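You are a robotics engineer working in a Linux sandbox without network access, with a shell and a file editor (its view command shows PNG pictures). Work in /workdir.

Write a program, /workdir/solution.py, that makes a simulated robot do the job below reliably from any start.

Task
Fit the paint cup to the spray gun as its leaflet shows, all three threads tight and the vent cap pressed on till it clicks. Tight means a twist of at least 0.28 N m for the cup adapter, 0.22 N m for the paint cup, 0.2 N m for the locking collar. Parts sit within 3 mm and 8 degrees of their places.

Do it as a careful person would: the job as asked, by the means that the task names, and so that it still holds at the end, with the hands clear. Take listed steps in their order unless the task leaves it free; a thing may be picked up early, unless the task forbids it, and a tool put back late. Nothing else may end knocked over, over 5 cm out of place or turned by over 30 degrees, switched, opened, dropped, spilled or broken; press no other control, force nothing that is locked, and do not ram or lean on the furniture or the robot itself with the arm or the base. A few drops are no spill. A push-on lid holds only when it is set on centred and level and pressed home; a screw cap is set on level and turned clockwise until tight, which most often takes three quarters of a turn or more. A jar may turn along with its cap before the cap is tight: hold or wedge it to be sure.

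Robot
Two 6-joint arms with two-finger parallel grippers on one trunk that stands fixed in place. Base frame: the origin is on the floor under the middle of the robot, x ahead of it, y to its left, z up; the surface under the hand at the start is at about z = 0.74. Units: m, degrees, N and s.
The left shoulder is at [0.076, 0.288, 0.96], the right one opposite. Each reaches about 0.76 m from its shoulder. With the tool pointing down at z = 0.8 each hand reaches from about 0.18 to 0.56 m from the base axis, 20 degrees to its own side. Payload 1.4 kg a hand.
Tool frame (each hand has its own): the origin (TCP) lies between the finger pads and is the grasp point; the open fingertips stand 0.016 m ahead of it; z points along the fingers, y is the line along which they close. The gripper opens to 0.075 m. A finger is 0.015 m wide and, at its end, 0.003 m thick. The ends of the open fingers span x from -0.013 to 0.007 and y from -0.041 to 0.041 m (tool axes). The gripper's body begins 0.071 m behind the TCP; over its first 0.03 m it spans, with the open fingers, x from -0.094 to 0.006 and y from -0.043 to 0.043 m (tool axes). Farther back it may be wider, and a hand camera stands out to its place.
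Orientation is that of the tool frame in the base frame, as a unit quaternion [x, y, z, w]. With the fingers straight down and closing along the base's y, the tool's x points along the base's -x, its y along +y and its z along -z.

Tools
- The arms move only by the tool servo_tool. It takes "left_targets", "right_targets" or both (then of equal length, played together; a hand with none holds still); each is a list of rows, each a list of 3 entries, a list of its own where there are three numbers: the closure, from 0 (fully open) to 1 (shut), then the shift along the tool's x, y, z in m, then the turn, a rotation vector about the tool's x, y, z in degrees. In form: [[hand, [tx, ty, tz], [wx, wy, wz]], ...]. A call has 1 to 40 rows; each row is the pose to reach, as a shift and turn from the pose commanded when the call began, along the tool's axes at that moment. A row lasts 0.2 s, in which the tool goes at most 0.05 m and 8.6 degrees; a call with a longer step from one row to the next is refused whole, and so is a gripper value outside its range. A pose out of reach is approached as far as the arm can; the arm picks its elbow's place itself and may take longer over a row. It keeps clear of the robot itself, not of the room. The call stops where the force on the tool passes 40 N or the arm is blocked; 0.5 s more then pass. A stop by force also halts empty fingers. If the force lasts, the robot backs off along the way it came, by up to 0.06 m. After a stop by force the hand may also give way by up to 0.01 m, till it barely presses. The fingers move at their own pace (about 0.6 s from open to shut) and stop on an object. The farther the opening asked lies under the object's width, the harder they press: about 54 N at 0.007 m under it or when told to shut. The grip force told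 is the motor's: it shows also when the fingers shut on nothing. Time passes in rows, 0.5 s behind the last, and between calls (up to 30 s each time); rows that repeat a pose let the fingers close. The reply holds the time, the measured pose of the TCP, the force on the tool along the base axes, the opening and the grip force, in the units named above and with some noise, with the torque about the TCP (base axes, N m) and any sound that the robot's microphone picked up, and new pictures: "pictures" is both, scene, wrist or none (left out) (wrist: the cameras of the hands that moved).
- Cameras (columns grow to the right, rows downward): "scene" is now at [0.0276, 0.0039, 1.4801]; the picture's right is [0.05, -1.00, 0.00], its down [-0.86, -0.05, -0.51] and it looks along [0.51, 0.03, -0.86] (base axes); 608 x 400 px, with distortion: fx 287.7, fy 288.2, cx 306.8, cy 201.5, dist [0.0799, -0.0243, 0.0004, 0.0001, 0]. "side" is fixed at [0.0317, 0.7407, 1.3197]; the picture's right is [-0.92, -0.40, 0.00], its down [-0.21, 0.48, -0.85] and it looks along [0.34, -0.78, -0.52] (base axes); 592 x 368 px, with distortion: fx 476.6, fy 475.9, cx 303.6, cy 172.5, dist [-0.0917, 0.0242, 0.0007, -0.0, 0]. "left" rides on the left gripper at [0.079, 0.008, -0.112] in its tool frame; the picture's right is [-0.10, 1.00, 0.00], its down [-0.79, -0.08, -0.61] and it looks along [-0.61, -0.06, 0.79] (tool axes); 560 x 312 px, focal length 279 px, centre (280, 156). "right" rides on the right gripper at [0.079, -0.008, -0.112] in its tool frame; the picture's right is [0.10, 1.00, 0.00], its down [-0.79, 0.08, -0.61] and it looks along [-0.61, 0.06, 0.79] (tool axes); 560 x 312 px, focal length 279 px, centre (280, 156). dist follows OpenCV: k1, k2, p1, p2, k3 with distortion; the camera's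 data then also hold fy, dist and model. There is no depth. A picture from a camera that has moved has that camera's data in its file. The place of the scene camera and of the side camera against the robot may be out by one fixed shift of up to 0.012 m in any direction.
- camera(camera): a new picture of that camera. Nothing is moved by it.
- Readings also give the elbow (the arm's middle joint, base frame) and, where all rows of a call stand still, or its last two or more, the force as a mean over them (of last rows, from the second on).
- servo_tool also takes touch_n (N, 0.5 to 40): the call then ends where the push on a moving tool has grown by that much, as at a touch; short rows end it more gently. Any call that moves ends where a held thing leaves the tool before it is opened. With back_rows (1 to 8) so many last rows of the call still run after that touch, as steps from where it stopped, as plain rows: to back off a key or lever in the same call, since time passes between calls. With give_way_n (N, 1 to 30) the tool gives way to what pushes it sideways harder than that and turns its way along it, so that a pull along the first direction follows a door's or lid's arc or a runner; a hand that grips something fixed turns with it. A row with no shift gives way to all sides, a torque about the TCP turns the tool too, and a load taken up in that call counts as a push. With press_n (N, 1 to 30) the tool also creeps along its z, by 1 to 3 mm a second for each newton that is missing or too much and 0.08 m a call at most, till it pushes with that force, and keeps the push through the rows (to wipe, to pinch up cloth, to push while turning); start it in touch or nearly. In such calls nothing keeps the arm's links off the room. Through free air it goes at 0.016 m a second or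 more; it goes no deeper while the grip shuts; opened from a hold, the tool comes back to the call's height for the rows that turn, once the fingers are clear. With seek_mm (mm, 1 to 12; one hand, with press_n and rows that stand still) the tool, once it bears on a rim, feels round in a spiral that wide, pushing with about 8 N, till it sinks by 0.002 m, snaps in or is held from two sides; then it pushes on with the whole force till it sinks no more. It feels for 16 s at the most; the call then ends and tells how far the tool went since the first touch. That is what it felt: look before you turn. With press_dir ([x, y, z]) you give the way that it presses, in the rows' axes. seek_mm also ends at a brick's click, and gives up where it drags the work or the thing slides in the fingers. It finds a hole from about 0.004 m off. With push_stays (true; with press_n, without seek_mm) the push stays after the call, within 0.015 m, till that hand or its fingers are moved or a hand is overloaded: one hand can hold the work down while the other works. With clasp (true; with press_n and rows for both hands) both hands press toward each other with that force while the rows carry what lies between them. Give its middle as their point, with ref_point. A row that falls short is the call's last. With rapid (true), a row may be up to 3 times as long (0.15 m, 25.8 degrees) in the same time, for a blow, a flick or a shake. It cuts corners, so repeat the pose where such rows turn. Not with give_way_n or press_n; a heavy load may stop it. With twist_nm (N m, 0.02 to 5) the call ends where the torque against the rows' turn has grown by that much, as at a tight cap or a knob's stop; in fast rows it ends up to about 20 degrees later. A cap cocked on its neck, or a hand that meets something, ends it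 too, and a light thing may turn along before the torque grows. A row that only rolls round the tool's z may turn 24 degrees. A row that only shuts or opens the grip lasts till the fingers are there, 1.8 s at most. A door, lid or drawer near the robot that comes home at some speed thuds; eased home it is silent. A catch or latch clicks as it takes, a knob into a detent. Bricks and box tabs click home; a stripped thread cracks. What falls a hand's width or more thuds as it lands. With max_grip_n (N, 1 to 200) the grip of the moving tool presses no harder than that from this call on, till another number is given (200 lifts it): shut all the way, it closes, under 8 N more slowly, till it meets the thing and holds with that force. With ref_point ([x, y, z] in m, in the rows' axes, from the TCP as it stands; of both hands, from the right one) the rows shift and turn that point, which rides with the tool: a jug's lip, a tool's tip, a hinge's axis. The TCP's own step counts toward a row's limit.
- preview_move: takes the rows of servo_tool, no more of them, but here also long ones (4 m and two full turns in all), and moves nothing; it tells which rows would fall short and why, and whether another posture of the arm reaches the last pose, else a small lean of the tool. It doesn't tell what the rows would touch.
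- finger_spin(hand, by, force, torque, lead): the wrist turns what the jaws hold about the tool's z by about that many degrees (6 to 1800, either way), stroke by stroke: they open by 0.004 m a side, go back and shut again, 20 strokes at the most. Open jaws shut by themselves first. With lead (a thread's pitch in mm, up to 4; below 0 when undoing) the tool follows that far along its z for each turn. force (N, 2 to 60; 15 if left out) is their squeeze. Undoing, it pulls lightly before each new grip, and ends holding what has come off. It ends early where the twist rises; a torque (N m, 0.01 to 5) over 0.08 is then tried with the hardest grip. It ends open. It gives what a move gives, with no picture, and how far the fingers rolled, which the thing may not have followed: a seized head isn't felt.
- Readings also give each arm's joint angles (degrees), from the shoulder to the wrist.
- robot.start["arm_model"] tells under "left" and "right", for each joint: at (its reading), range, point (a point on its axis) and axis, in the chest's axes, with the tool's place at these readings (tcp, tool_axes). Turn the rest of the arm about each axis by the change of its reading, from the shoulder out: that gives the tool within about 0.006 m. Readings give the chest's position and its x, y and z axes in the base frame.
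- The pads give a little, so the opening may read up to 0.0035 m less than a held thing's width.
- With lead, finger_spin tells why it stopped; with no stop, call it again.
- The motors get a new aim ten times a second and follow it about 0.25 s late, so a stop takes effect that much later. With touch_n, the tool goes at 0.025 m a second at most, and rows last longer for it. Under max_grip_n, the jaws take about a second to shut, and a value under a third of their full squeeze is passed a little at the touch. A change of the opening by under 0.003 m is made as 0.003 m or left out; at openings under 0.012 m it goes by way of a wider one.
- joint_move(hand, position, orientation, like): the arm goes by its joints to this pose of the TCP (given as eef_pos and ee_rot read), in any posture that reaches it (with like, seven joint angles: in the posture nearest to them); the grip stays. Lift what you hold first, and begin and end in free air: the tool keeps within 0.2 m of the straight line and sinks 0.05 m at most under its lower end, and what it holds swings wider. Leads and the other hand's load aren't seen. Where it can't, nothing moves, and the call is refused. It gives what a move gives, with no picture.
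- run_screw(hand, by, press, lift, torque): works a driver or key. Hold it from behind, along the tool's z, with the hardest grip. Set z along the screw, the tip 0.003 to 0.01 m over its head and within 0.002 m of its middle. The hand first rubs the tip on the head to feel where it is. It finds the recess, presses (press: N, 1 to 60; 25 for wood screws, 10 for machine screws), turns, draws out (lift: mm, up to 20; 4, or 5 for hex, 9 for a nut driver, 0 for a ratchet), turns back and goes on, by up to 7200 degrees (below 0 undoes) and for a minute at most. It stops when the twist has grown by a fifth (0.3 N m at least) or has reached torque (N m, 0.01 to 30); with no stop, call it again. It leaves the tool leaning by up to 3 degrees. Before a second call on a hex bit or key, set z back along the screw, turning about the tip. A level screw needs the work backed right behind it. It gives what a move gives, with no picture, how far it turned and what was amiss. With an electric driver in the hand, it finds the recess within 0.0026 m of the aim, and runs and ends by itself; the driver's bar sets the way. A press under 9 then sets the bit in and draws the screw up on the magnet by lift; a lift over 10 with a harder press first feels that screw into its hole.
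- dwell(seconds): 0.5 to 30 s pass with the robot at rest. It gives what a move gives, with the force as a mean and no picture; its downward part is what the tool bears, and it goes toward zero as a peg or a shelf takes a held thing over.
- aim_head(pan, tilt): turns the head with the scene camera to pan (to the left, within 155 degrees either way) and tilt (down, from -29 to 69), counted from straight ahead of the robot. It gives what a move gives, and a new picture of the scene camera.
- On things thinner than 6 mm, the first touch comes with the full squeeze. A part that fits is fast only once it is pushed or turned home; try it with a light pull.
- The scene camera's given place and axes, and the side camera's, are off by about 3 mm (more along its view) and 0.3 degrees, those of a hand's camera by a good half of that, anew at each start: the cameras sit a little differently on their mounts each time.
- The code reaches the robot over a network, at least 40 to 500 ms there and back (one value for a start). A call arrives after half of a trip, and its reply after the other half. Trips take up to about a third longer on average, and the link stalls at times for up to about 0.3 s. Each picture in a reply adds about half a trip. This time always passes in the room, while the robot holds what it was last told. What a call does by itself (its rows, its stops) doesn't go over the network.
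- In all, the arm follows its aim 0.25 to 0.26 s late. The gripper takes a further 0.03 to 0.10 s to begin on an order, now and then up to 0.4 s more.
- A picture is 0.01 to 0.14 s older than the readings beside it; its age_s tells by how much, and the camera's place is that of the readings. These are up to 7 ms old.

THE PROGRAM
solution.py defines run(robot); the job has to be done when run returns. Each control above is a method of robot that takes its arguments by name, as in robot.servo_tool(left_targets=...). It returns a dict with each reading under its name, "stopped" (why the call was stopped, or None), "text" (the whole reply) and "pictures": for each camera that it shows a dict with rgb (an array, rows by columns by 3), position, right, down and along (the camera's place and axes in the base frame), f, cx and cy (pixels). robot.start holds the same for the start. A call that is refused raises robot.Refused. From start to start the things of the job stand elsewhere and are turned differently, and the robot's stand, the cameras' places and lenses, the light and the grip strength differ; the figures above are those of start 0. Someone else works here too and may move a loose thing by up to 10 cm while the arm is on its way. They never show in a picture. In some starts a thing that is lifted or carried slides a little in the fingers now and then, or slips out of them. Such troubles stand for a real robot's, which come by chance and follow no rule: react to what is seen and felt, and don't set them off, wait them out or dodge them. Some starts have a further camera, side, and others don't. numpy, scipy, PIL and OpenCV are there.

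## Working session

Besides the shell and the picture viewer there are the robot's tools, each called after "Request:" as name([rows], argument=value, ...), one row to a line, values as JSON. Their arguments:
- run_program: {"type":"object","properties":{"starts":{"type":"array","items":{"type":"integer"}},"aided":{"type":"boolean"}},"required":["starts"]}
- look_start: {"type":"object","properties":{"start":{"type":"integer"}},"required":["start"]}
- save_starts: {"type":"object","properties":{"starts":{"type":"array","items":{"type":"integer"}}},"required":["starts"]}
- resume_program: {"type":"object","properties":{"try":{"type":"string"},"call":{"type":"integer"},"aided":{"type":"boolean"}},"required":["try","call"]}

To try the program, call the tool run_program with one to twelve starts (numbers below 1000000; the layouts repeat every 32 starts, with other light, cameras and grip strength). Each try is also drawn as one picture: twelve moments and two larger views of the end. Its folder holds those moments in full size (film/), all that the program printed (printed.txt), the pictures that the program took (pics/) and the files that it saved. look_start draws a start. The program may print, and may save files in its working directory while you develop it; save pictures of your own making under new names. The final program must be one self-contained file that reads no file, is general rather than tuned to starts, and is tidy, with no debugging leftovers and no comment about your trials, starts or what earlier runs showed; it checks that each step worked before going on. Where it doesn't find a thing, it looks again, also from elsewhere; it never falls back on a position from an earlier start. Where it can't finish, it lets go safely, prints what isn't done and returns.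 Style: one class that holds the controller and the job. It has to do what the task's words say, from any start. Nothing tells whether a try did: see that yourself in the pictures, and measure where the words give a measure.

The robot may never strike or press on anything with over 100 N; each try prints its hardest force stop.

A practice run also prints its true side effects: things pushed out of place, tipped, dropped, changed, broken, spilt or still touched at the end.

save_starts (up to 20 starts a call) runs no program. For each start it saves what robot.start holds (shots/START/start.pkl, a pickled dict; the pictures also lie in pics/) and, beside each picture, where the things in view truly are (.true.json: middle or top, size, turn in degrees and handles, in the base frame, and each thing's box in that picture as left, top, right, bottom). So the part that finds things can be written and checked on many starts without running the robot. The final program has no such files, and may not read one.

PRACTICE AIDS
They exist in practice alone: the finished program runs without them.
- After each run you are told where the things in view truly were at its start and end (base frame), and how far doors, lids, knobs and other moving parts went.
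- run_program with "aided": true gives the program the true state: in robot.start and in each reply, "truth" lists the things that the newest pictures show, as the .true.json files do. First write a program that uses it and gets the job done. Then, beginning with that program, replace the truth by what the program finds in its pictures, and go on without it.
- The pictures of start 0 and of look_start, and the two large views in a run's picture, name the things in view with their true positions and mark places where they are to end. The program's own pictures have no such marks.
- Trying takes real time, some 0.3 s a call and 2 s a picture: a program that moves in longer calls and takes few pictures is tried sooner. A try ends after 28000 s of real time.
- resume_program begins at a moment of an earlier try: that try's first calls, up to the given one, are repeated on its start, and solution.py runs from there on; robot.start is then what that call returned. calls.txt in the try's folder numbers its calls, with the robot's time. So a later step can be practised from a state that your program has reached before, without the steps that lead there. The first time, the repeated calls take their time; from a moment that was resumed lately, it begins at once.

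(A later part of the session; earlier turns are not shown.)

```bash
cd /workdir; sed -n 420,760p job.py
```

```text
            thing.origin, thing.axis = thing.origin + shape.high * thing.axis, -thing.axis
        self.loose[name] = thing
        return thing.score

    def locate(self, name):
        """Measure a loose part from close by, and return the views; where it isn't found, search ever wider."""
        inlet, wide = self.stack[0].origin, []
        last = [middle(self.loose[name])] if name in self.loose else []
        sweep = [inlet + (x, y, -0.09) for y in (0.3, 0.1, -0.1, -0.3) for x in (-0.1, 0.1)]
        for enough, targets, span, count in ((LIKELY, last, 0.28, 3), (0.3, sweep, 0.3, 1), (0.26, sweep, 0.22, 2),
                                             (POSSIBLE, [], 0, 0)):
            if name in self.loose:
                place = middle(self.loose[name])
                close = self.look_down_on(place, 0.19)
                if self.spot(name, close, place) > enough:
                    return close
                wide += close
            for target in targets:
                wide += self.look_down_on(target, span, count)
            if targets:
                self.spot(name, wide)
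        raise Setback(f"the {name} was not found")

    def gone(self, views):
        """The loose parts that these views should show, and don't."""
        names = []
        for name, thing in self.loose.items():
            near, copy = best_views(thing, views, 2), body(thing.shape, thing.origin, thing.axis)
            edges = [seen_outline(thing, view, self.obstacles(but=name)) for view in near]
            near = [view for view, edge in zip(near, edges) if len(edge.points) > max(30, 0.7 * edge.whole)]
            if near and (score := search([copy], near, 0.008, self.obstacles(but=name))) < POSSIBLE:
                names.append(name)
            if near: self.note("gone", name, score)
        return names

    def take_stock(self, views):
        unsure = [name for name in PLAINEST_FIRST if self.spot(name, views) < SURE]
        for name in unsure:
            with suppress(Setback):
                self.locate(name)

    # ------------------------------------------------------------ planning grips

    def seat(self, name, rise=0.0):
        """Where a part belongs on the gun, or so far over that."""
        inlet = self.stack[0]
        return body(PARTS[name].shape, inlet.origin + (PARTS[name].seat + rise) * inlet.axis, inlet.axis)

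    def obstacles_at(self, name):
        """What will stand on the gun and on the table when it is a part's turn."""
        names, turn = list(PARTS), list(PARTS).index(name)
        return [*self.stack[:2], *map(self.seat, names[:turn]),
                *(self.loose[later] for later in names[turn + 1:] if later in self.loose)]

    def grounded(self, thing):
        """A body, let down or raised onto the ground where it seems to be nearly on that."""
        gap = height_over_ground(thing, self.board)
        return body(thing.shape, thing.origin - gap * (abs(gap) < 0.005) * UP, thing.axis)

    def grip_costs(self, grips, thing, play, things, bearings=BEARINGS):
        """How awkward it is to hold a body, by hand, grip and bearing; infinite where the arm cannot."""
        row, bearing = combinations(np.arange(len(grips)), bearings)
        places, axes = poses_round(thing, bearing, grips.pitch[row], grips.level[row])
        lean, costs = np.degrees(np.arcsin(np.abs(axes[:, 2, 1]))), np.full((2, len(row)), np.inf)
        for cost, hand in zip(costs, SIDE):
            index = np.flatnonzero((axes[:, 2, 2] < 0.1) & (lean < 60))
            q = self.solve(hand, places[index], axes[index])
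            slack = np.minimum(self.slack(hand, q), self.slack(hand, self.solve(hand, places[index] + 0.03 * UP, axes[index])))
            index, q, slack = index[slack > 2], q[slack > 2], slack[slack > 2]
            widths = np.minimum(2 * grips.radius[row[index]] + play, OPEN)
            balls = self.balls(hand, q, widths)
            clear = (balls[..., 2] - BALL_RADII).min(1) > self.table - 0.003
            index, q, slack, balls = index[clear], q[clear], slack[clear], balls[clear]
            gaps, own = self.room_distance(balls, things) - BALL_RADII, self.body_clearance(hand, q, widths[clear], False)
            tips, rest = gaps[:, FINGERTIPS].min(1), gaps[:, ~FINGERTIPS].min(1)
            cramped = (2 * shortfall(rest, 0.015) + 5 * shortfall(rest, 0.005) + 2 * shortfall(tips, 0.002)
                       + 2 * shortfall(own, 0.012))
            strained = (shortfall(slack, 15) + 2 * shortfall(slack, 5) + lean[index] / 30 + shortfall(40, lean[index] + 1) * 8
                        + 6 * np.maximum(-SIDE[hand] * places[index, 1] - 0.12, 0))
            cost[index] = np.where((tips > -0.003) & (rest > 0.001) & (own > 0.002), cramped + strained, np.inf)
        return costs.reshape(2, len(grips), len(bearings))

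    def seating_costs(self, name, grips):
        """How awkward it is to hold a part on and over its seat, by hand, grip and bearing."""
        kit, costs = PARTS[name], np.full((2, len(grips), len(BEARINGS)), np.inf)
        costs[:, grips.seats] = np.maximum(*(self.grip_costs(grips[grips.seats], self.seat(name, rise), RELEASE_PLAY,
                                                             self.obstacles_at(name)) for rise in (0, kit.entry)))
        return costs

    def resting_places(self, name):
        """Poses in which a part could be set down, standing or lying, on roomy spots of the board in easy reach."""
        shape, points, spots = PARTS[name].shape, table_grid(self.table + BOARD_THICKNESS + 0.005), []
        room = (self.board.half - np.abs((points - self.board.centre) @ self.board.axes))[:, :2].min(1) + 0.015
        for block in self.blocks[1:]:
            room = np.minimum(room, box_distance(block, points))
        for thing in self.obstacles(but=name):
            room = np.minimum(room, np.linalg.norm((points - middle(thing))[:, :2], axis=1) - thing.shape.reach)
        for side in (1, -1, 1, -1):
            reach = np.linalg.norm((points - arm_base(side))[:, :2], axis=1)
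            best = np.argmax(np.minimum(room, shape.reach + 0.05) - 0.15 * np.abs(reach - 0.33))
            if room[best] > shape.reach + 0.012:
                spots.append(points[best])
            room[np.linalg.norm(points - points[best], axis=1) < 0.07] = 0
        return [posed(shape, spot, axis, self.board) for spot in spots for axis in (UP, *cone(UP, 90, 8))]

    def plan_grip(self, name, onto_gun):
        """How to pick a part up: to fit it if that can be done at once, else as the first of a few moves
        that leave it where and how it can be fitted from."""
        grips, thing = PARTS[name].grips, self.grounded(self.loose[name])
        wide, narrow = (self.grip_costs(grips, thing, play, self.obstacles(but=name)) for play in (PICK_PLAY, TIGHT_PLAY))
        frames = poses_round(thing, BEARINGS, grips.pitch[:, None], 0.0)[1]
        picking = np.minimum(wide, narrow + 2.5)
        for failed in self.shunned:
            picking[list(SIDE).index(failed.hand)] += 3 * np.exp(3 * (np.einsum("...ij,ij", frames, failed.axes) - 3))
        firmness, seating = 3 * shortfall(grips.contact, 0.014), self.seating_costs(name, grips)
        fitting = seating.min(2) + shortfall(np.isfinite(seating).sum(2), 10) + np.abs(grips.pitch) / 60
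        total, goal = picking.min(2) + firmness + fitting, None
        if not (onto_gun and np.isfinite(total).any()):
            places = self.resting_places(name)
            if not places:
                raise NoWay(f"there is no room to set the {name} down")
            handling = np.array([self.grip_costs(grips, place, PICK_PLAY, self.obstacles_at(name)).min(2)
                                 for place in places])
            leaving = handling + np.array([4 if place.axis[2] > 0.5 else 7 for place in places])[:, None, None]
            onward = fitting
            for _ in range(3):
                through = leaving + (handling + firmness + onward).min((1, 2))[:, None, None]
                onward = np.minimum(fitting, through.min(0))
            total = picking.min(2) + firmness + through.min(0)
            goal = places[through.reshape(len(places), -1)[:, total.argmin()].argmin()]
        if not np.isfinite(total).any():
            raise NoWay(f"neither hand can get at the {name}")
        arm, row = np.unravel_index(total.argmin(), total.shape)
        best = arm, row, picking[arm, row].argmin()
        self.last_grip = Record(name=name, hand=list(SIDE)[arm], way=grips[row:row + 1], radius=grips.radius[row],
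                                axes=frames[best[1:]], goal=goal,
                                play=PICK_PLAY if wide[best] < narrow[best] + 2.5 else TIGHT_PLAY)
        self.note("plan", self.last_grip, total.min(), picking[best])
        return self.last_grip

    def plan_drag(self, name):
        """The hand, the pose that hooks into a part's mouth, and a clear way along the ground to an easy grip."""
        thing, others, plans = self.grounded(self.loose[name]), self.obstacles(but=name), []
        frames = pointing(*combinations(np.arange(-120, 121, 10), np.arange(0, 51, 5), np.arange(-120, 121, 10)))
        places = middle(thing) + (thing.shape.middle - 0.002) * UP - frames @ HOOK
        fits = distance(thing, places[:, None] + hand_balls(0.0) @ np.swapaxes(frames, 1, 2)) - HAND_BALLS[:, 3]
        frames, places = frames[fits.min(1) > 0.002], places[fits.min(1) > 0.002]
        for shift in 0.09 * np.array(cone(UP, 90, 16) if len(places) and abs(thing.axis[2]) > 0.9 else []):
            way = np.linspace(0, 1, 5)[:, None, None] * shift
            room = self.room_distance(rim_points(thing) + way + 0.008 * UP, others).min(1)
            end = body(thing.shape, thing.origin + shift, thing.axis)
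            if room.min() < min(room[0], 0.005) - 0.001 or abs(height_over_ground(end, self.board)) > 0.003:
                continue
            cost = self.grip_costs(PARTS[name].grips, end, PICK_PLAY, others).min()
            for hand in SIDE:
                q = self.solve(hand, places + np.r_[way, [[0.025 * UP]]], np.broadcast_to(frames, (6, *frames.shape)))
                for i in np.flatnonzero(self.slack(hand, q).min(0) > 4):
                    gap = (self.room_distance(self.balls(hand, q[:, i], 0.0), others) - BALL_RADII)[:, ~FINGERTIPS].min()
                    if gap > 0.004 and np.isfinite(cost):
                        plans.append(Record(hand=hand, place=places[i], axes=frames[i], shift=shift, cost=cost - 300 * gap))
        if not plans:
            raise NoWay(f"neither hand can get at the {name}")
        return min(plans, key=lambda plan: plan.cost)

    def plan_turning(self, name):
        """The grip that turns a part on the gun best, with its first bearing and how far it can go clockwise."""
        grips, bearings = PARTS[name].grips, np.arange(0, 360, 5.0)
        grips = grips[grips.seats & (grips.pitch >= 0) & (grips.pitch <= 70)]
        free = np.isfinite(self.grip_costs(grips, self.seat(name), RELEASE_PLAY, self.obstacles_at(name), bearings))
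        arcs = 5.0 * np.cumprod([np.roll(free, steps, axis=2) for steps in range(41)], axis=0)[1:].sum(0)
        merit = 2 * np.log(arcs + 1e-3) - (grips.pitch / 20 + 2 * shortfall(grips.contact, 0.016) - grips.level)[:, None]
        arm, row, first = np.unravel_index(merit.argmax(), merit.shape)
        return Record(name=name, hand=list(SIDE)[arm], pitch=grips.pitch[row], level=grips.level[row],
                      radius=grips.radius[row], first=bearings[first], arc=arcs[arm, row, first])

    # ------------------------------------------------------------ picking up and setting down

    def sight(self, hand, things, others, views, lean):
        """Place bodies anew in a hand's own picture; earlier views help to tell how far away they are."""
        own, before = self.look(hand), middle(things[-1])
        score = search(things, [own], 0.01, others)
        own.slack, seen = 0.0002, group(things, 0.004, lean)
        seen.first_pivot = before
        for view in views:
            view.slack = 0.002
        fit([seen], [own, *views], (4, 3, 2, 2, 1.5), others, np.outer([0] + [1] * len(views), before - seen.pivot))
        self.note("sight", score, seen, [own, *views])
        return score > 0.27

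    def grasp(self, grip, views):
        """Pinch a loose part."""
        hand, thing, way = grip.hand, self.loose[grip.name], grip.way[0]
        opening = min(OPEN, 2 * grip.radius + grip.play)
        place = pinch_place(self.grounded(thing), grip.axes, way.level)
        self.park(OTHER[hand])
        self.closure[hand] = 1 - opening / OPEN
        self.travel(hand, place + self.way_out(hand, place, grip.axes, opening, 0.03), grip.axes)
        planned = thing.axis
        if not self.sight(hand, [thing], self.obstacles(but=grip.name), views, 2):
            raise Setback(f"the {grip.name} is no longer where it was")
        axes = rot(swing(planned, thing.axis)) @ grip.axes
        tips = pinch_place(self.grounded(thing), axes, way.level) + hand_balls(opening) @ axes.T
        sunk = (HAND_BALLS[:, 3] - np.minimum(box_distance(self.board, tips), tips[:, 2] - self.table)).max()
        self.approach(hand, pinch_place(thing, axes, way.level) + np.clip(sunk, 0, 0.003) * UP, axes)
        self.set_opening(hand, 0, CARRY_GRIP)
        self.show(hand, "shut")
        if abs(self.width(hand) - 2 * grip.radius + 0.001) > 0.004:
            self.set_opening(hand, opening)
            raise Setback(f"the fingers missed the {grip.name}")
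        grip.thing = in_tool(self.loose.pop(grip.name), *self.pose(hand))
        grip.thing.origin[1], grip.thing.axis = 0, unit(grip.thing.axis * [1, 0, 1])
        self.held[hand] = grip

    def check_grip(self, hand, watching=()):
        """Measure whether the held part has slid or turned, in its own hand's view, which is returned,
        and in any views that watch it."""
        own, (place, axes), others = self.look(hand), self.pose(hand), self.obstacles()

        def tried(start, drop, degrees):
            thing = body(start.shape, start.origin - drop * UP, start.axis)
            displace([thing], 0, rot(np.radians(degrees) * axes[:, 1]), place + axes @ PINCH)
            thing.score = search([thing], [own], 0.007, others) - 3 * drop - 0.005 * abs(degrees)
            if watching:
                thing.score += best_shift([([thing], view, 1) for view in watching], 0.009, [thing, *others])[1]
            return thing

        thing = self.in_hand(hand)
        for changes in ([(drop, 0) for drop in np.arange(0, 0.6 * thing.shape.high, 0.007)],
                        [(0, degrees) for degrees in range(-32, 33, 8)]):
            thing = max((tried(thing, *change) for change in changes), key=lambda one: one.score)
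        self.note("grip", hand, thing, own, watching)
        self.held[hand].thing = in_tool(thing, place, axes)
        return own

    def require_firm_hold(self, hand):
        self.check_grip(hand)
        grip = self.held[hand]
        if abs((PINCH - grip.thing.origin) @ grip.thing.axis - grip.way.level[0]) > 0.012:
            raise Setback(f"the {grip.name} has slid in the fingers")

    def carry(self, hand, goal, costs):
        """Bring the held part to a pose, with the hand at the cheapest bearing that it can get to."""
        thing, way = self.held[hand].thing, self.held[hand].way[0]
        for i in np.argsort(costs)[:min(6, np.isfinite(costs).sum())]:
            axes = poses_round(goal, BEARINGS[i], way.pitch, way.level)[1]
            axes = rot(swing(axes @ thing.axis, goal.axis)) @ axes
            place = goal.origin - axes @ thing.origin
            if self.slack(hand, self.solve(hand, place, axes)) > 1:
                with suppress(NoWay):
                    return self.travel(hand, place, axes)
        raise NoWay(f"the {self.held[hand].name} cannot be carried there")

    def lower(self, hand, down, height, centre=None):
        """Lower the held part from about this height until it stops following, on a line through a centre."""
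        beyond = 0.0
        for _ in range(24):
            before, drop = self.in_hand(hand).origin, float(np.clip(height / 2, 0.003, 0.01))
            aside = np.zeros(3) if centre is None else centre - before - ((centre - before) @ down) * down
            self.slide(hand, drop * down + 0.6 * aside * (np.linalg.norm(aside) > 0.0005), step=0.002)
            sunk = (self.in_hand(hand).origin - before) @ down
            height, beyond = height - sunk, max(0.0, beyond + drop - sunk)
            self.show(hand, f"sink {beyond * 1000:.1f}")
            if beyond > 0.009 or (beyond > 0.004 and self.reply[hand + "_ft_force"] @ down < -3):
                break

    def set_down(self, hand):
        """Set the held part on the board: where that was planned, or else wherever it is easiest."""
        grip, arm = self.held[hand], list(SIDE).index(hand)
        options = [(self.grip_costs(grip.way, goal, PICK_PLAY, self.obstacles())[arm, 0], goal)
                   for goal in ([grip.goal] if grip.goal else self.resting_places(grip.name))]
        grip.goal = None
        self.park(OTHER[hand])
        for costs, goal in sorted(options, key=lambda one: one[0].min() - 3 * one[1].axis[2]):
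            with suppress(NoWay):
                self.carry(hand, body(goal.shape, goal.origin + 0.025 * UP, goal.axis), costs)
                break
        else:
            raise NoWay(f"the {grip.name} cannot be set down")
        own = self.check_grip(hand)
        thing = self.in_hand(hand)
        fit([group([thing], 0.001, 5)], [own], (3, 2, 2, 1.5))
        grip.thing = in_tool(thing, *self.pose(hand))
        self.slide(hand, goal.origin + 0.015 * UP - thing.origin, swing(thing.axis, goal.axis), thing.origin, 0.005)
        self.lower(hand, -UP, 0.012)
        self.let_go(hand, grip.radius)
        self.withdraw(hand)

    def drag_out(self, name, views):
        """Hook the shut fingers into an open part that no grip gets at, and drag it to where one does."""
        thing, others, plan = self.loose[name], self.obstacles(but=name), self.plan_drag(name)
        self.park(OTHER[plan.hand])
        self.closure[plan.hand] = 1.0
        self.travel(plan.hand, plan.place + 0.025 * UP, plan.axes)
        before = thing.origin
        if not self.sight(plan.hand, [thing], others, views, 2):
            raise Setback(f"the {name} is no longer where it was")
        self.approach(plan.hand, plan.place + thing.origin - before, plan.axes)
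        self.slide(plan.hand, plan.shift, step=0.006)
        thing.origin = thing.origin + plan.shift - 0.008 * unit(plan.shift)
        self.slide(plan.hand, -0.006 * unit(plan.shift))
        self.slide(plan.hand, 0.03 * UP, step=0.008)

    def fetch(self, name, onto_gun=True):
        """Find a part and lift it, moving and regripping it first where the hand could not fit it as it lies."""
        for _ in range(5):
            views = self.locate(name)
            for other in set(self.gone(views)) - {name}:
                with suppress(Setback):
                    self.locate(other)
            try:
                grip = self.plan_grip(name, onto_gun)
            except NoWay:
                self.drag_out(name, views)
                continue
            self.grasp(grip, views)
            self.slide(grip.hand, 0.006 * UP, step=0.003)
            self.withdraw(grip.hand)
            self.require_firm_hold(grip.hand)
            if grip.goal is None:
                return grip.hand
            self.set_down(grip.hand)
            if not onto_gun:
                return None
        raise Setback(f"the {name} could not be gripped the right way up")

    def clear_the_way(self):
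        """Move now the parts that would be hard to get at once the cup stands on the gun."""
        for name in [name for name in list(PARTS)[4:] if name in self.loose]:
            now, later = (self.grip_costs(PARTS[name].grips, self.grounded(self.loose[name]), PICK_PLAY, things).min()
                          for things in (self.obstacles(but=name), self.obstacles_at(name)))
            self.note("later", name, now, later)
            if later > now + 3:
                try:
                    self.fetch(name, onto_gun=False)
                except Setback as setback:
                    self.recover(setback)

    # ------------------------------------------------------------ setting a part on the gun

    def offset(self, name, thing):
        """Where a body's foot is from a part's seat: sideways, and how high; and by how many degrees it leans."""
```

```bash
cd /workdir; sed -n 760,1058p job.py
```

```text
        """Where a body's foot is from a part's seat: sideways, and how high; and by how many degrees it leans."""
        seat = self.seat(name)
        off = thing.origin - seat.origin
        return off - (off @ seat.axis) * seat.axis, off @ seat.axis, degrees_between(thing.axis, seat.axis)

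    def headroom(self, name):
        """The height over its seat at which a part clears everything on the gun."""
        inlet = self.stack[0]
        return max((top.origin - inlet.origin) @ inlet.axis + top.shape.high for top in self.stack) - PARTS[name].seat

    def bring(self, name, hand):
        """Carry the held part to just over the gun, with the hand on its own side."""
        way, hover = self.held[hand].way, self.headroom(name) + 0.01
        hinges = poses_round(self.seat(name), BEARINGS, way.pitch[0], way.level[0])[1][:, :, 1]
        costs = self.seating_costs(name, way)[list(SIDE).index(hand), 0] - hinges @ pointing(-45 * SIDE[hand], 0)[:, 1]
        try:
            self.carry(hand, self.seat(name, hover + 0.35 * PARTS[name].shape.high), costs)
        except NoWay:
            self.carry(hand, self.seat(name, hover), costs)
        self.require_firm_hold(hand)
        side, height, _ = self.offset(name, self.in_hand(hand))
        self.slide(hand, (hover - height) * UP - side, step=0.005)

    def watch(self, name, hand):
        """Measure the held part against the gun: in its own hand's camera, and from two sides in the other's."""
        watching = self.look_round(OTHER[hand], self.in_hand(hand).origin, 0.19, 12)
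        for view in watching:
            view.eye = view.eye - best_shift([(self.stack, view, 1)], 0.008, [self.in_hand(hand), *self.stack])[0]
        own, thing = self.check_grip(hand, watching), self.in_hand(hand)
        groups = line_up(thing, self.stack, own, watching, 0.009)
        self.held[hand].thing = in_tool(thing, *self.pose(hand))
        self.note("line", name, groups, [own, *watching], hand)
        return self.offset(name, thing)

    def steer(self, name, hand, rise):
        """Move the held part, upright, to a height over its seat."""
        thing, goal = self.in_hand(hand), self.seat(name, rise)
        turn, shift = swing(thing.axis, goal.axis), goal.origin - thing.origin
        self.slide(hand, shift, turn * (np.linalg.norm(turn) > 0.008), thing.origin, max(0.001, np.linalg.norm(shift) / 6))
        return self.offset(name, self.in_hand(hand))

    def hover(self, name, hand):
        """Bring the held part to just over the mouth of its mate."""
        entry, height = PARTS[name].entry, self.offset(name, self.in_hand(hand))[1]
        self.steer(name, hand, max(entry + 0.005, min(height, self.headroom(name) + 0.003)))
        for _ in range(2):
            side, height, _ = self.steer(name, hand, entry + 0.002)
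            self.show(hand, "  hover")
            if np.linalg.norm(side) < 0.0006 and height < entry + 0.0035:
                break

    def dab(self, name, hand, level, count):
        """Dab the held part on what it meets at this height, lifting and aiming anew, until it slips past."""
        up = self.stack[0].axis
        side, height, _ = self.offset(name, self.in_hand(hand))
        self.slide(hand, -(height - level + 0.005) * up - 0.5 * side, step=0.001)
        for left in range(count - 1, -1, -1):
            side, height, _ = self.offset(name, self.in_hand(hand))
            if height > level - 0.002 and (self.read_pose(hand)[0] - self.aim[hand][0]) @ up < 0.003:
                self.slide(hand, -0.003 * up, step=0.001)
                side, height, _ = self.offset(name, self.in_hand(hand))
            self.show(hand, f"dab {left}")
            if height < level - 0.002:
                return True
            place, axes = self.aim[hand]
            rises = (0.005, 0.009, 0.009, 0.006, 0.004, 0.002, 0.001, 0.0) if left else (0.005, 0.01)
            self.play(hand, [(place - 0.5 * side + rise * up, axes) for rise in rises])
        return False

    def set_on(self, name, hand):
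        """Line the held part up with its mate, let it slip in as far as it goes, and let go."""
        kit, lowered = PARTS[name], 0
        for _ in range(14):
            side, height, lean = self.watch(name, hand)
            inside = height < kit.entry - 0.0015 and np.linalg.norm(side) < 0.004
            if inside and (height < kit.proud + 0.003 or lowered > 3):
                self.let_go(hand, self.held[hand].radius)
                return self.withdraw(hand)
            if inside:
                self.steer(name, hand, height)
                if lowered > 1 and not self.dab(name, hand, height, 4):
                    lowered += 0.5
                    continue
            elif np.linalg.norm(side) > 0.007 or lean > 6:
                self.slide(hand, max(0.0, self.headroom(name) + 0.008 - height) * UP, step=0.005)
                self.steer(name, hand, self.headroom(name) + 0.008)
                continue
            else:
                self.hover(name, hand)
                if not self.dab(name, hand, kit.entry, 10):
                    continue
            self.lower(hand, -self.stack[0].axis, self.offset(name, self.in_hand(hand))[1], self.stack[0].origin)
            self.relax(hand)
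            lowered += 1
        raise Setback(f"the {name} does not slip onto its mate")

    def inspect(self, name, hand):
        """Measure how a part sits on the gun, and return the views; none if it is not there."""
        kit, under = PARTS[name], self.seat(name, PARTS[name].proud)
        if name in self.loose and np.linalg.norm(self.offset(name, self.loose[name])[0]) > 0.06:
            return []
        self.park(OTHER[hand])
        views = self.look_round(hand, under.origin + 0.7 * kit.shape.high * UP, 0.19, 20)
        search(self.stack, views, 0.008, [under])
        tried = [self.seat(name, rise) for rise in np.arange(0, self.headroom(name) + 0.004, 0.004)]
        thing = max(tried, key=lambda thing: search([thing], views, 0.003, self.stack))
        groups = [group(self.stack, 0.002, 0.7), group([thing], 0.002, 4)]
        groups[0].first_axis = UP
        fit(groups, views, (3, 2, 2, 1.5, 1.5))
        thing.score = rating(thing, views, self.stack)
        if thing.score < (LIKELY if self.is_in(name, thing) else SURE):
            tipped = find_part(kit.shape, [middle(self.seat(name, kit.entry))], views, None, self.stack)
            thing = tipped if tipped and tipped.score > thing.score else thing
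        self.note("inspect", name, thing, views)
        if thing.score < LIKELY:
            return []
        self.loose[name] = thing
        return views

    def is_in(self, name, thing):
        """Whether a part has slipped onto its mate as far as it goes without being screwed or pressed."""
        side, rise, lean = self.offset(name, thing)
        return rise < PARTS[name].proud + 0.002 and np.linalg.norm(side) < 0.004 and lean < 20

    # ------------------------------------------------------------ screwing and pressing

    def twist(self, hand, count=1):
        """The torque about the gun's axis with which the gripped part resists a clockwise turn."""
        inlet, torques = self.stack[0], []
        for reading in range(count):
            if reading:
                self.call("dwell", seconds=0.5)
            lever = self.pose(hand)[0] - inlet.origin
            torques.append((self.reply[hand + "_torque"] + np.cross(lever, self.reply[hand + "_ft_force"])) @ inlet.axis)
        return np.mean(torques)

    def swivel(self, hand, degrees, **options):
        """Turn a hand about the gun's axis, anticlockwise."""
        inlet = self.stack[0]
        return self.slide(hand, np.zeros(3), np.radians(degrees) * inlet.axis, inlet.origin, **options)

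    def room_to_turn(self, plan):
        (u, v), hinge = across(self.stack[0].axis), self.pose(plan.hand)[1][:, 1]
        return (np.degrees(np.arctan2(-hinge @ u, hinge @ v)) - plan.first + plan.arc + 60) % 360 - 60

    def draw_near(self, name, hand, pose_at, views):
        """Come up to a part on the gun, checking where it is from close by; `pose_at` gives the tool's pose for it."""
        self.park(OTHER[hand])
        place, axes = pose_at()
        self.travel(hand, place + self.way_out(hand, place, axes, OPEN * (1 - self.closure[hand])), axes)
        if not self.sight(hand, [*self.stack, self.loose[name]], [], views, 0.3):
            raise Setback("the gun is no longer where it was")
        self.approach(hand, *pose_at())

    def take_hold(self, plan, force, rise):
        """Turn the open hand back to its first bearing and grip the part there."""
        self.swivel(plan.hand, plan.arc - self.room_to_turn(plan))
        self.settle(plan.hand, *poses_round(self.seat(plan.name, rise), plan.first, plan.pitch, plan.level), 0.0015)
        self.set_opening(plan.hand, 0, force)
        if abs(self.width(plan.hand) - 2 * plan.radius + 0.001) > 0.004:
            self.let_go(plan.hand, plan.radius)
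            raise Setback(f"the {plan.name} is not where it should be on the gun")

    def screw(self, plan, rise, views):
        """Run a part down its thread with a light grip, then tighten it in small steps with a firm one."""
        kit, hand, turned, idle = PARTS[plan.name], plan.hand, 0.0, []
        self.note("turning", plan)
        if plan.arc < 20:
            raise NoWay(f"neither hand can turn the {plan.name}")
        self.closure[hand] = 1 - min(1, (2 * plan.radius + RELEASE_PLAY) / OPEN)
        self.draw_near(plan.name, hand, lambda: poses_round(self.seat(plan.name, rise), plan.first - plan.arc / 2,
                                                            plan.pitch, plan.level), views)
        for _ in range(4 + int(360 * (kit.turns + 1) / plan.arc)):
            self.take_hold(plan, SPIN_GRIP, max(0.0, rise - kit.proud * turned / (360 * kit.turns)))
            self.slide(hand, -0.003 * self.stack[0].axis)
            snug = False
            while not snug and (room := self.room_to_turn(plan)) > 10:
                stopped = self.swivel(hand, -room, twist_nm=0.1)
                turned += room - self.room_to_turn(plan)
                self.show(hand, f"turn {turned:.0f} tw {self.twist(hand):.2f}")
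                if not stopped:
                    idle.append(self.twist(hand))
                    break
                self.swivel(hand, -4)
                snug = self.twist(hand, 2) > np.median(idle or [0.05]) + 0.07
                self.show(hand, f"  snug {snug} tw {self.twist(hand):.2f}")
            self.let_go(hand, plan.radius)
            if snug and self.tighten(plan, kit.twist + np.clip(np.median(idle or [0.05]), 0.03, 0.12) + 0.08):
                return self.withdraw(hand)
        raise Setback(f"the {plan.name} turns without getting tight")

    def tighten(self, plan, wanted):
        hand, twist = plan.hand, 0.0
        self.take_hold(plan, FULL_GRIP if plan.radius < 0.02 else FIRM_GRIP, 0.0)
        while twist < wanted and self.room_to_turn(plan) > max(3, plan.arc - 70):
            self.swivel(hand, -float(np.clip((wanted - twist) / 0.06, 1.5, 4)))
            twist = self.twist(hand)
            if twist > wanted - 0.05:
                twist = self.twist(hand, 4)
            self.show(hand, f"tight {plan.arc - self.room_to_turn(plan):.1f} tw {twist:.2f}")
        self.let_go(hand, plan.radius)
        return twist >= wanted

    def press_home(self, name, hand, views):
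        """Push a part down with the shut fingertips, harder and harder until it clicks."""
        def top():
            return self.seat(name, PARTS[name].shape.high).origin

        rise = self.offset(name, self.loose[name])[1]
        frames = pointing(*combinations(np.arange(-100, 101, 10), np.arange(10, 70, 2.5)))
        q = self.solve(hand, top() + 0.02 * UP - frames @ PUSHING_TIP, frames)
        cost = -frames[:, 2, 2] ** 2 + 0.1 * shortfall(self.slack(hand, q), 15)
        axes = frames[np.argmin(cost + 9 * ((self.slack(hand, q) < 6) | (self.clearance(hand, q, 0) < 0.005)))]
        self.closure[hand] = 1.0
        self.draw_near(name, hand, lambda: (top() + (rise + 0.002) * UP - axes @ PUSHING_TIP, axes), views)
        place = top() - axes @ PUSHING_TIP
        for force in range(3, 31, 3):
            stopped = self.lean_on(hand, place, axes, np.outer([force - 2, force - 1, force, force], -UP), PUSHING_TIP)
            self.show(hand, f"press {force} {(self.pose(hand)[0] + self.pose(hand)[1] @ PUSHING_TIP - top()) * 1000}")
            if stopped or (self.clicked and force >= 15):
                break
        if not stopped:
            self.lean_on(hand, place, axes, np.outer(np.arange(force, -1, -3), -UP), PUSHING_TIP)
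        self.slide(hand, 0.03 * UP, step=0.008)

    # ------------------------------------------------------------ the steps

    def recover(self, setback):
        """After a setback, leave both hands empty and in free air."""
        print(f"Setback: {setback}.")
        self.note("SETBACK", setback)
        for hand in SIDE:
            with suppress(Setback):
                if self.held[hand]:
                    self.unload(hand)
                if self.clearance(hand, self.joints(hand), self.width(hand)) < 0.012:
                    self.withdraw(hand)

    def unload(self, hand):
        """Let go of a part on the gun if it is in its mate, and otherwise set it down on the board."""
        grip = self.held[hand]
        side, height, _ = self.offset(grip.name, self.in_hand(hand))
        if np.linalg.norm(side) < 0.004 and height < PARTS[grip.name].entry - 0.0015:
            return self.let_go(hand, grip.radius)
        if np.linalg.norm(side) < 0.05:
            self.slide(hand, max(0.0, self.headroom(grip.name) + 0.015 - height) * UP, step=0.005)
        self.set_down(hand)

    def fit_part(self, name):
        """Take a part from wherever it is to its seat, and make it fast there."""
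        kit, plan = PARTS[name], self.plan_turning(name)
        begun, fast, self.clicked, self.shunned = False, not (kit.twist or kit.clicks), False, []
        for _ in range(14):
            try:
                self.last_grip = None
                for hand in SIDE:
                    if self.held[hand]:
                        self.unload(hand)
                views = self.inspect(name, plan.hand) if begun else []
                if not views:
                    begun = True
                    hand = self.fetch(name)
                    self.bring(name, hand)
                    self.set_on(name, hand)
                    continue
                rise, fast = self.offset(name, self.loose[name])[1], fast or (kit.clicks and self.clicked)
                if not self.is_in(name, self.loose[name]):
                    grip = self.plan_grip(name, onto_gun=True)
                    self.grasp(grip, views)
                    if not grip.goal:
                        self.set_on(name, grip.hand)
                elif fast and rise < 0.002:
                    del self.loose[name]
                    return self.stack.append(self.seat(name))
                elif kit.twist:
                    self.screw(plan, max(rise, 0.0), views)
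                    fast = True
                else:
                    self.press_home(name, plan.hand, views)
            except Setback as setback:
                self.shunned += [self.last_grip] if self.last_grip else []
                self.recover(setback)
        raise Setback(f"the {name} could not be fitted")

    def run(self):
        to_do = list(PARTS)
        try:
            self.take_stock(self.survey())
            self.clear_the_way()
            while to_do:
                self.fit_part(to_do[0])
                print(f"The {to_do.pop(0)} is fitted.")
                self.checkpoint()
        except (Setback, self.robot.Refused) as setback:
            self.recover(setback)
            print(f"Not done: {', '.join(to_do)}.")
        for hand in SIDE:
            with suppress(Setback):
                self.park(hand)
```

```bash
cd /workdir; cat parts.py devj.py
```

```text
from vis import *

# ---------------------------------------------------------------- the kit, in the leaflet's order
# Colours are ranges of hue (degrees), saturation and brightness.
ANY = (-999, 999)
RED, ORANGE = ((-15, 17), (0.4, 9), ANY), ((16, 33), (0.52, 9), ANY)
BRASS, YELLOW = ((27, 50), (0.6, 9), ANY), ((39, 62), (0.54, 9), ANY)
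GREEN, BLUE = ((68, 150), (0.25, 9), ANY), ((205, 245), (0.3, 9), ANY)
WHITE, GREY, BLACK = (ANY, (-9, 0.24), (0.45, 9)), (ANY, (-9, 0.2), (0.12, 0.78)), (ANY, (-9, 0.4), (-9, 0.36))
WOOD, STEEL = ((22, 48), (0.22, 0.62), (0.2, 9)), (ANY, (-9, 0.25), ANY)
PINCH = np.array([-0.001, 0.0, 0.010])
FINGER_CORNERS = np.array([[0.006, 0, 0.016], [-0.007, 0, 0.016], [0.007, 0, 0], [-0.02, 0, -0.003]])


def ways_to_pinch(shape, bands, lowest):
    """Grips on a part: the radius pinched, the fingers' angle to its axis, the level on that axis between
    the pads, how long the line of contact is, and whether the fingertips stay high enough to seat the part."""
    rows = []
    for number, (radius, low, high) in enumerate(bands):
        band, shut, opened = np.arange(low, high + 1e-6, 0.0005), *hand_balls(2 * radius + np.array([0.002, 0.012]))
        for pitch in range(-180, 180, 10 if number else 5):
            up = pointing(0, pitch)[2]
            least = lowest + ((PINCH - FINGER_CORNERS) @ up).max()
            for level in least + np.arange(-25, 15) * max(0.0015, (high - low) / (4 if number else 9)):
                x, _, z = (PINCH + (band - level)[:, None] * up).T
                contact = 0.0005 * ((x > -0.008) & (x < 0.006) & (z > -0.012) & (z < 0.0155)).sum()
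                thing = body(shape, PINCH - level * up, up)
                if contact >= 0.004 and all((distance(thing, balls) - HAND_BALLS[:, 3]).min() > room
                                            for balls, room in ((shut, 0), (opened, 0.003))):
                    rows.append((radius, pitch, level, contact, number == 0 and level >= least and abs(pitch) <= 90))
    return np.rec.fromrecords(rows, names="radius, pitch, level, contact, seats")


def part(colour, profile, seat, entry, bands, lowest, proud=0, twist=0.0, turns=0, clicks=False):
    """Lengths in mm. The part's foot is `seat` over the inlet's boss when home, `entry` where it meets its mate,
    and `proud` of its seat before it is screwed or pressed. Bands to pinch are radius, from and to; these and
    the `lowest` the fingertips may go count from the foot."""
    shape = solid(profile, colour)
    return Record(shape=shape, seat=seat / 1000, entry=(entry - seat) / 1000, proud=proud / 1000, twist=twist,
                  turns=turns, clicks=clicks, grips=ways_to_pinch(shape, np.array(bands) / 1000, lowest / 1000))


BOSS = solid([(0, -11), (10.8, -11), (10.8, 0), (0, 0)], RED)
SPIGOT = solid([(3.4, 0), (6, 0), (6, 14.6), (4.8, 16), (3.4, 16)], STEEL)
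PARTS = {
    "sealing ring": part(GREEN, [(6.1, 0), (10.9, 0), (10.9, 8), (6.1, 8)],
                         seat=0, entry=16, bands=[(10.9, 0, 8)], lowest=1.2),
    "cup adapter": part(BRASS, [(6.3, 0), (13.4, 0), (13.4, 14), (9.3, 14), (9.3, 26), (6.3, 26)],
                        seat=8, entry=16, bands=[(13.4, 0, 14), (9.3, 14, 26)], lowest=2, proud=3, twist=0.28, turns=3),
    "plug filter": part(ORANGE, [(0, 0), (4.9, 0), (6, 1.1), (6, 3.8), (6, 10), (6, 14), (6, 20.2), (6, 22.9),
                                 (4.9, 24), (0, 24)],
                        seat=22, entry=34, bands=[(6, 1, 23)], lowest=13),
    "paint cup": part(GREY, [(9.4, 0), (13.1, 0), (13.1, 12.3), (25.7, 22.3), (25.7, 62), (22.9, 62), (22.9, 22.6),
                             (9.4, 20)],
                      seat=22, entry=34, bands=[(25.7, 23, 62), (13.1, 0, 12)], lowest=26, proud=4, twist=0.22, turns=2),
    "cup liner": part(WHITE, [(0, 0), (20.7, 0), (22.7, 2), (22.7, 36), (26, 36), (26, 45), (20.1, 45), (20.1, 3),
                              (0, 3)],
                      seat=48, entry=80.3, bands=[(26, 36, 45), (22.7, 4, 35)], lowest=35),
    "paint strainer": part(YELLOW, [(16.7, 0), (19.8, 0), (19.8, 8.8), (25.9, 8.8), (25.9, 17), (16.7, 17)],
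                           seat=84.2, entry=93, bands=[(25.9, 8.8, 17)], lowest=8),
    "cup lid": part(BLUE, [(0, 0), (16.3, 0), (16.3, 6), (25.9, 6), (25.9, 9.8), (10.7, 9.8), (10.7, 20.5),
                           (5.5, 20.5), (5.5, 27.7), (4.6, 29), (0, 29)],
                    seat=95.2, entry=101.2, bands=[(10.7, 9.8, 20.5), (25.9, 6, 10)], lowest=11.5),
    "locking collar": part(BLACK, [(26.5, 0), (29.1, 0), (29.1, 37), (17.7, 37), (17.7, 32.5), (26.5, 32.5)],
                           seat=72.5, entry=105, bands=[(29.1, 0, 37)], lowest=4, proud=6, twist=0.2, turns=2),
    "vent cap": part(RED, [(5.8, 0), (9.9, 0), (9.9, 11.8), (8, 14), (0, 14), (0, 11), (5.8, 11)],
                     seat=115.7, entry=124.2, bands=[(9.9, 0, 12)], lowest=2, proud=3, clicks=True),
}
from job import *
import pickle, os, json, copy, time, traceback
from PIL import Image
np.set_printoptions(precision=1,suppress=True,linewidth=200)
def truth_body(name,t,axis=UP):
    sh=PARTS[name].shape; return body(sh,np.array(t['centre'])-sh.middle*np.array(axis),axis)
def leaflet_block(t):
    x,y,z=t['centre']; ax=about(2,np.radians(t['yaw']+90)); foot=np.array([x,y,0.74])-ax@[0.0965,0,0]
    return box((0,-0.21,0),(0.05,0.21,0.3),foot,ax@about(1,np.radians(27)))
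def draw(view,things,nudge=0,size=240,others=(),half=None,at=None):
    t=things[0]; at=middle(t) if at is None else at; c=project(view,at+nudge); half=(half or t.shape.reach*1.15)*view.focal/max(0.05,(at-view.eye)@view.axes[:,2])*(1+0.25*np.linalg.norm((c-view.centre)/view.focal)); s=size/2/half
    M=np.array([[-s,0,size/2+s*c[0]],[0,-s,size/2+s*c[1]]]) if view.camera in SIDE else np.array([[s,0,size/2-s*c[0]],[0,s,size/2-s*c[1]]])
    im=cv2.warpAffine(view.rgb,M,(size,size),flags=cv2.INTER_CUBIC); im=(255*(im/255.)**0.7).astype(np.uint8)
    for t in things:
        e=seen_outline(t,view,[o for o in list(things)+list(others) if o is not t]); uv=(project(view,t.origin+e.points+nudge))@M[:,:2].T+M[:,2]
        for p,r in zip(uv,e.rim): cv2.circle(im,(int(round(p[0]*8)),int(round(p[1]*8))),5,(255,0,255) if r else (0,255,255),-1,8,3)
    return im
def sheet(ims,n=6,name='/workdir/tmp/m.png'):
    ims=list(ims)
    if not ims: return
    while len(ims)%n: ims.append(ims[0]*0)
    Image.fromarray(np.vstack([np.hstack(ims[i:i+n]) for i in range(0,len(ims),n)])).save(name)
SHAPES={'boss':BOSS,'spigot':SPIGOT,**{k:v.shape for k,v in PARTS.items()}}
class P(pickle.Pickler):
    def persistent_id(s,o):
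        if isinstance(o,Record):
            for k,v in SHAPES.items():
                if o is v: return k
class U(pickle.Unpickler):
    def persistent_load(s,k): return SHAPES[k]
def dump(o,f):
    with open(f,'wb') as g: P(g).dump(o)
def undump(f):
    with open(f,'rb') as g: return U(g).load()
def revive(v):
    if isinstance(v.rgb,bytes): v.rgb=cv2.imdecode(np.frombuffer(v.rgb,np.uint8),1)
    v.image=cv2.GaussianBlur(v.rgb.astype(np.float32),(0,0),0.6); v.maps={}; return v
def short(k): return k.split()[-1]
NOISE=('left_','right_','clock','chest','head','left joints allow','right joints allow','hardest press','stops so far')
class Enough(Exception): pass
class Dev(SprayGunJob):
    cap,most,setbacks=2300,6,0
    def __init__(s,robot):
        super().__init__(robot); s.T={}; s.n=0; s.ims=[]; s.views=[]; s.calls=[]; s.f=open('log.txt','w'); s.truth(); s.name=None; s.t0=time.time()
    def truth(s):
        for t in s.reply.get('truth',[]): s.T[t['name']]={**t,'n':s.n}
    def say(s,*a): print(f"[{s.n} {s.reply['clock']:.0f}]",*a,file=s.f,flush=True)
    def call(s,c,**k):
        r=super().call(c,**k); s.n+=1; s.truth(); s.calls.append((c,k,{a:b for a,b in r.items() if a not in('pictures','truth')},dict(s.aim)))
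        t=[l for l in r['text'].split('\n') if l.strip() and not l.startswith(NOISE)]
        if t: s.say('   >',' | '.join(t)[:400])
        if r['clock']>s.cap or s.setbacks>s.most: raise Enough()
        return r
    def preview(s,rows):
        t=super().preview(rows); s.n+=1; s.calls.append(('preview',rows,dict(s.calls[-1][2] if s.calls else {}),dict(s.aim)))
        if 'short by' in t: s.say('   PREVIEW',' | '.join(l for l in t.split('\n') if l.strip() and not l.startswith(NOISE))[:300])
        return t
    def view(s,c,p):
        v=super().view(c,p); v.eye0=v.eye; v.n=s.n; w=copy.copy(v); w.stack=[copy.copy(t) for t in s.stack]; w.held={h:t and s.in_hand(h) for h,t in s.held.items()}; del w.image,w.maps; w.T=dict(s.T); w.name=s.name
        w.rgb=cv2.imencode('.png',v.rgb)[1].tobytes(); w.loose={k:body(t.shape,t.origin,t.axis) for k,t in s.loose.items()}; s.views.append(w); return v
    def pic(s,im,text):
        cv2.putText(im,text,(2,12),0,0.42,(255,255,0)); s.ims.append(im)
    def off(s,name,t):
        if name not in s.T or 'spray gun' not in s.T: return ''
        return f"vs truth {((middle(t)-s.stack[0].origin)-(np.array(s.T[name]['centre'])-s.T['spray gun']['centre']-[0,0.017,0.046]))*1000} tilt {s.T[name]['tilt']} age {s.n-s.T[name]['n']}"
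    def note(s,what,*a):
        if what=='inlet': s.say(what,a[0].origin*1000,'sup %.2f'%a[1],a[2],{h:np.degrees(e[:6]) for h,e in s.errors.items()})
        elif what=='spot':
            name,t,vs,near=a
            if t is None: return s.say('spot',short(name),'NONE',len(vs))
            s.say('close' if near else 'spot',short(name),'%.2f'%t.score,(middle(t)-s.stack[0].origin)*1000,'tilt %.0f'%degrees_between(t.axis,UP),s.off(name,t))
            if near:
                for v in vs: s.pic(draw(v,[t],size=200,half=t.shape.reach*1.4),f'{s.n} close {t.score:.2f}')
        elif what=='gone':
            if a[1]<0.4: s.say(what,short(a[0]),'%.2f'%a[1])
        elif what=='later':
            if a[2]>a[1]+0.5 or a[2]>3: s.say(what,short(a[0]),'%.1f %.1f'%a[1:])
        elif what=='plan':
            G,c,pc=a; name,h,w,ax,g=G.name,G.hand,G.way[0],G.axes,G.goal; s.say(what,short(name),h,'r %.0f pitch %d level %.1f contact %.1f play %.0f cost %.1f/%.1f'%(w.radius*1000,w.pitch,w.level*1000,w.contact*1000,G.play*1000,pc,c),'z',ax[:,2]*100,'' if g is None else f'GOAL {(middle(g)-s.stack[0].origin)*1000} {g.axis*100}')
        elif what=='sight':
            sc,g,vs=a; s.say(what,'%.2f sup %.2f'%(sc,g.support),'moved',(g.pivot-g.first_pivot)*1000,'own',(g.pivot-vs[0].eye)*1000); s.pic(draw(vs[0],g.things[::-1],size=200,half=g.things[-1].shape.reach*1.4),f'{s.n} sight {sc:.2f}')
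        elif what=='grip':
            h,t,own,w=a; o=s.in_hand(h); d=(middle(t)-middle(o))*1000; s.gripnote=f"own {t.score:.2f} {degrees_between(t.axis,o.axis):.0f} {np.linalg.norm(d):.1f}"
            if not w:
                s.say('grip',s.gripnote,s.off(s.held[h].name,t))
                if np.linalg.norm(d)>4 or degrees_between(t.axis,o.axis)>4: s.pic(draw(own,[t],size=200,half=t.shape.reach*1.4),f'{s.n} grip {t.score:.2f}')
        elif what=='line':
            name,gs,vs,h=a; t=gs[1].things[0]; side,ht,lean=s.offset(name,t)
            s.say(what,short(name),s.gripnote,'sup %.2f %.2f'%(gs[0].support,gs[1].support),'at',(side+ht*UP)*1000,'lean %.1f'%lean,'gun',np.degrees(s.stack[0].axis[:2]),s.off(name,t))
            for v in vs: s.pic(draw(v,gs[1].things+s.stack,size=200,at=gs[1].things[0].origin,half=max(0.025,gs[1].things[0].shape.reach*1.2)),f'{s.n} {short(name)}')
        elif what=='inspect':
            name,t,vs=a; sc=t.score; side,ht,lean=s.offset(name,t)
            s.say(what,short(name),'%.2f'%sc,'at',(side+ht*UP)*1000,'lean %.1f'%lean,'gun',np.degrees(s.stack[0].axis[:2]),s.off(name,t))
            for v in vs: s.pic(draw(v,[t]+s.stack,size=200,half=max(0.025,t.shape.reach*1.3)),f'{s.n} insp {sc:.2f}')
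        elif what=='turning': p=a[0]; s.say(what,p.hand,'pitch',p.pitch,'level %.1f'%(p.level*1000),'arc',p.arc)
        else: s.say(what,*a); s.setbacks+=what=='SETBACK'
    def show(s,h,tag=''):
        p,R=s.read_pose(h); r=s.reply; x=''
        if s.held[h]: x=(s.in_hand(h).origin-s.seat(s.held[h].name).origin)*1000
        s.say(tag,'part',x,'tcp',s.pose(h)[0]*1000,'lag',(p-s.aim[h][0])*1000,'F',r[h+'_ft_force'],'T',r[h+'_torque'],'w',r[h+'_grip_width'],r[h+'_finger_force'])
    def fit_part(s,name):
        s.name=name; s.checkpoint(); s.say('====',name,'real %.0f'%(time.time()-s.t0)); return super().fit_part(name)
    def checkpoint(s,**extra):
        dump(({k:v for k,v in vars(s).items() if k not in('robot','reply','ims','views','calls','f','t0')},extra),f'cp{s.n}.pkl')
    def restore(s,f):
        d,extra=undump(f); vars(s).update(d); return extra
    def close(s):
        dump(s.views,'views.pkl'); pickle.dump(s.calls,open('calls.pkl','wb'))
        for i in range(0,len(s.ims),35): sheet(s.ims[i:i+35],7,f'sheet{i//35}.png')
    def go(s,f=None):
        try: (f or s.run)()
        except Enough: s.say('CAPPED'); print('capped')
        except BaseException: s.say('CRASH',traceback.format_exc()); raise
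        finally: s.say('END real %.0f'%(time.time()-s.t0)); s.close()
```

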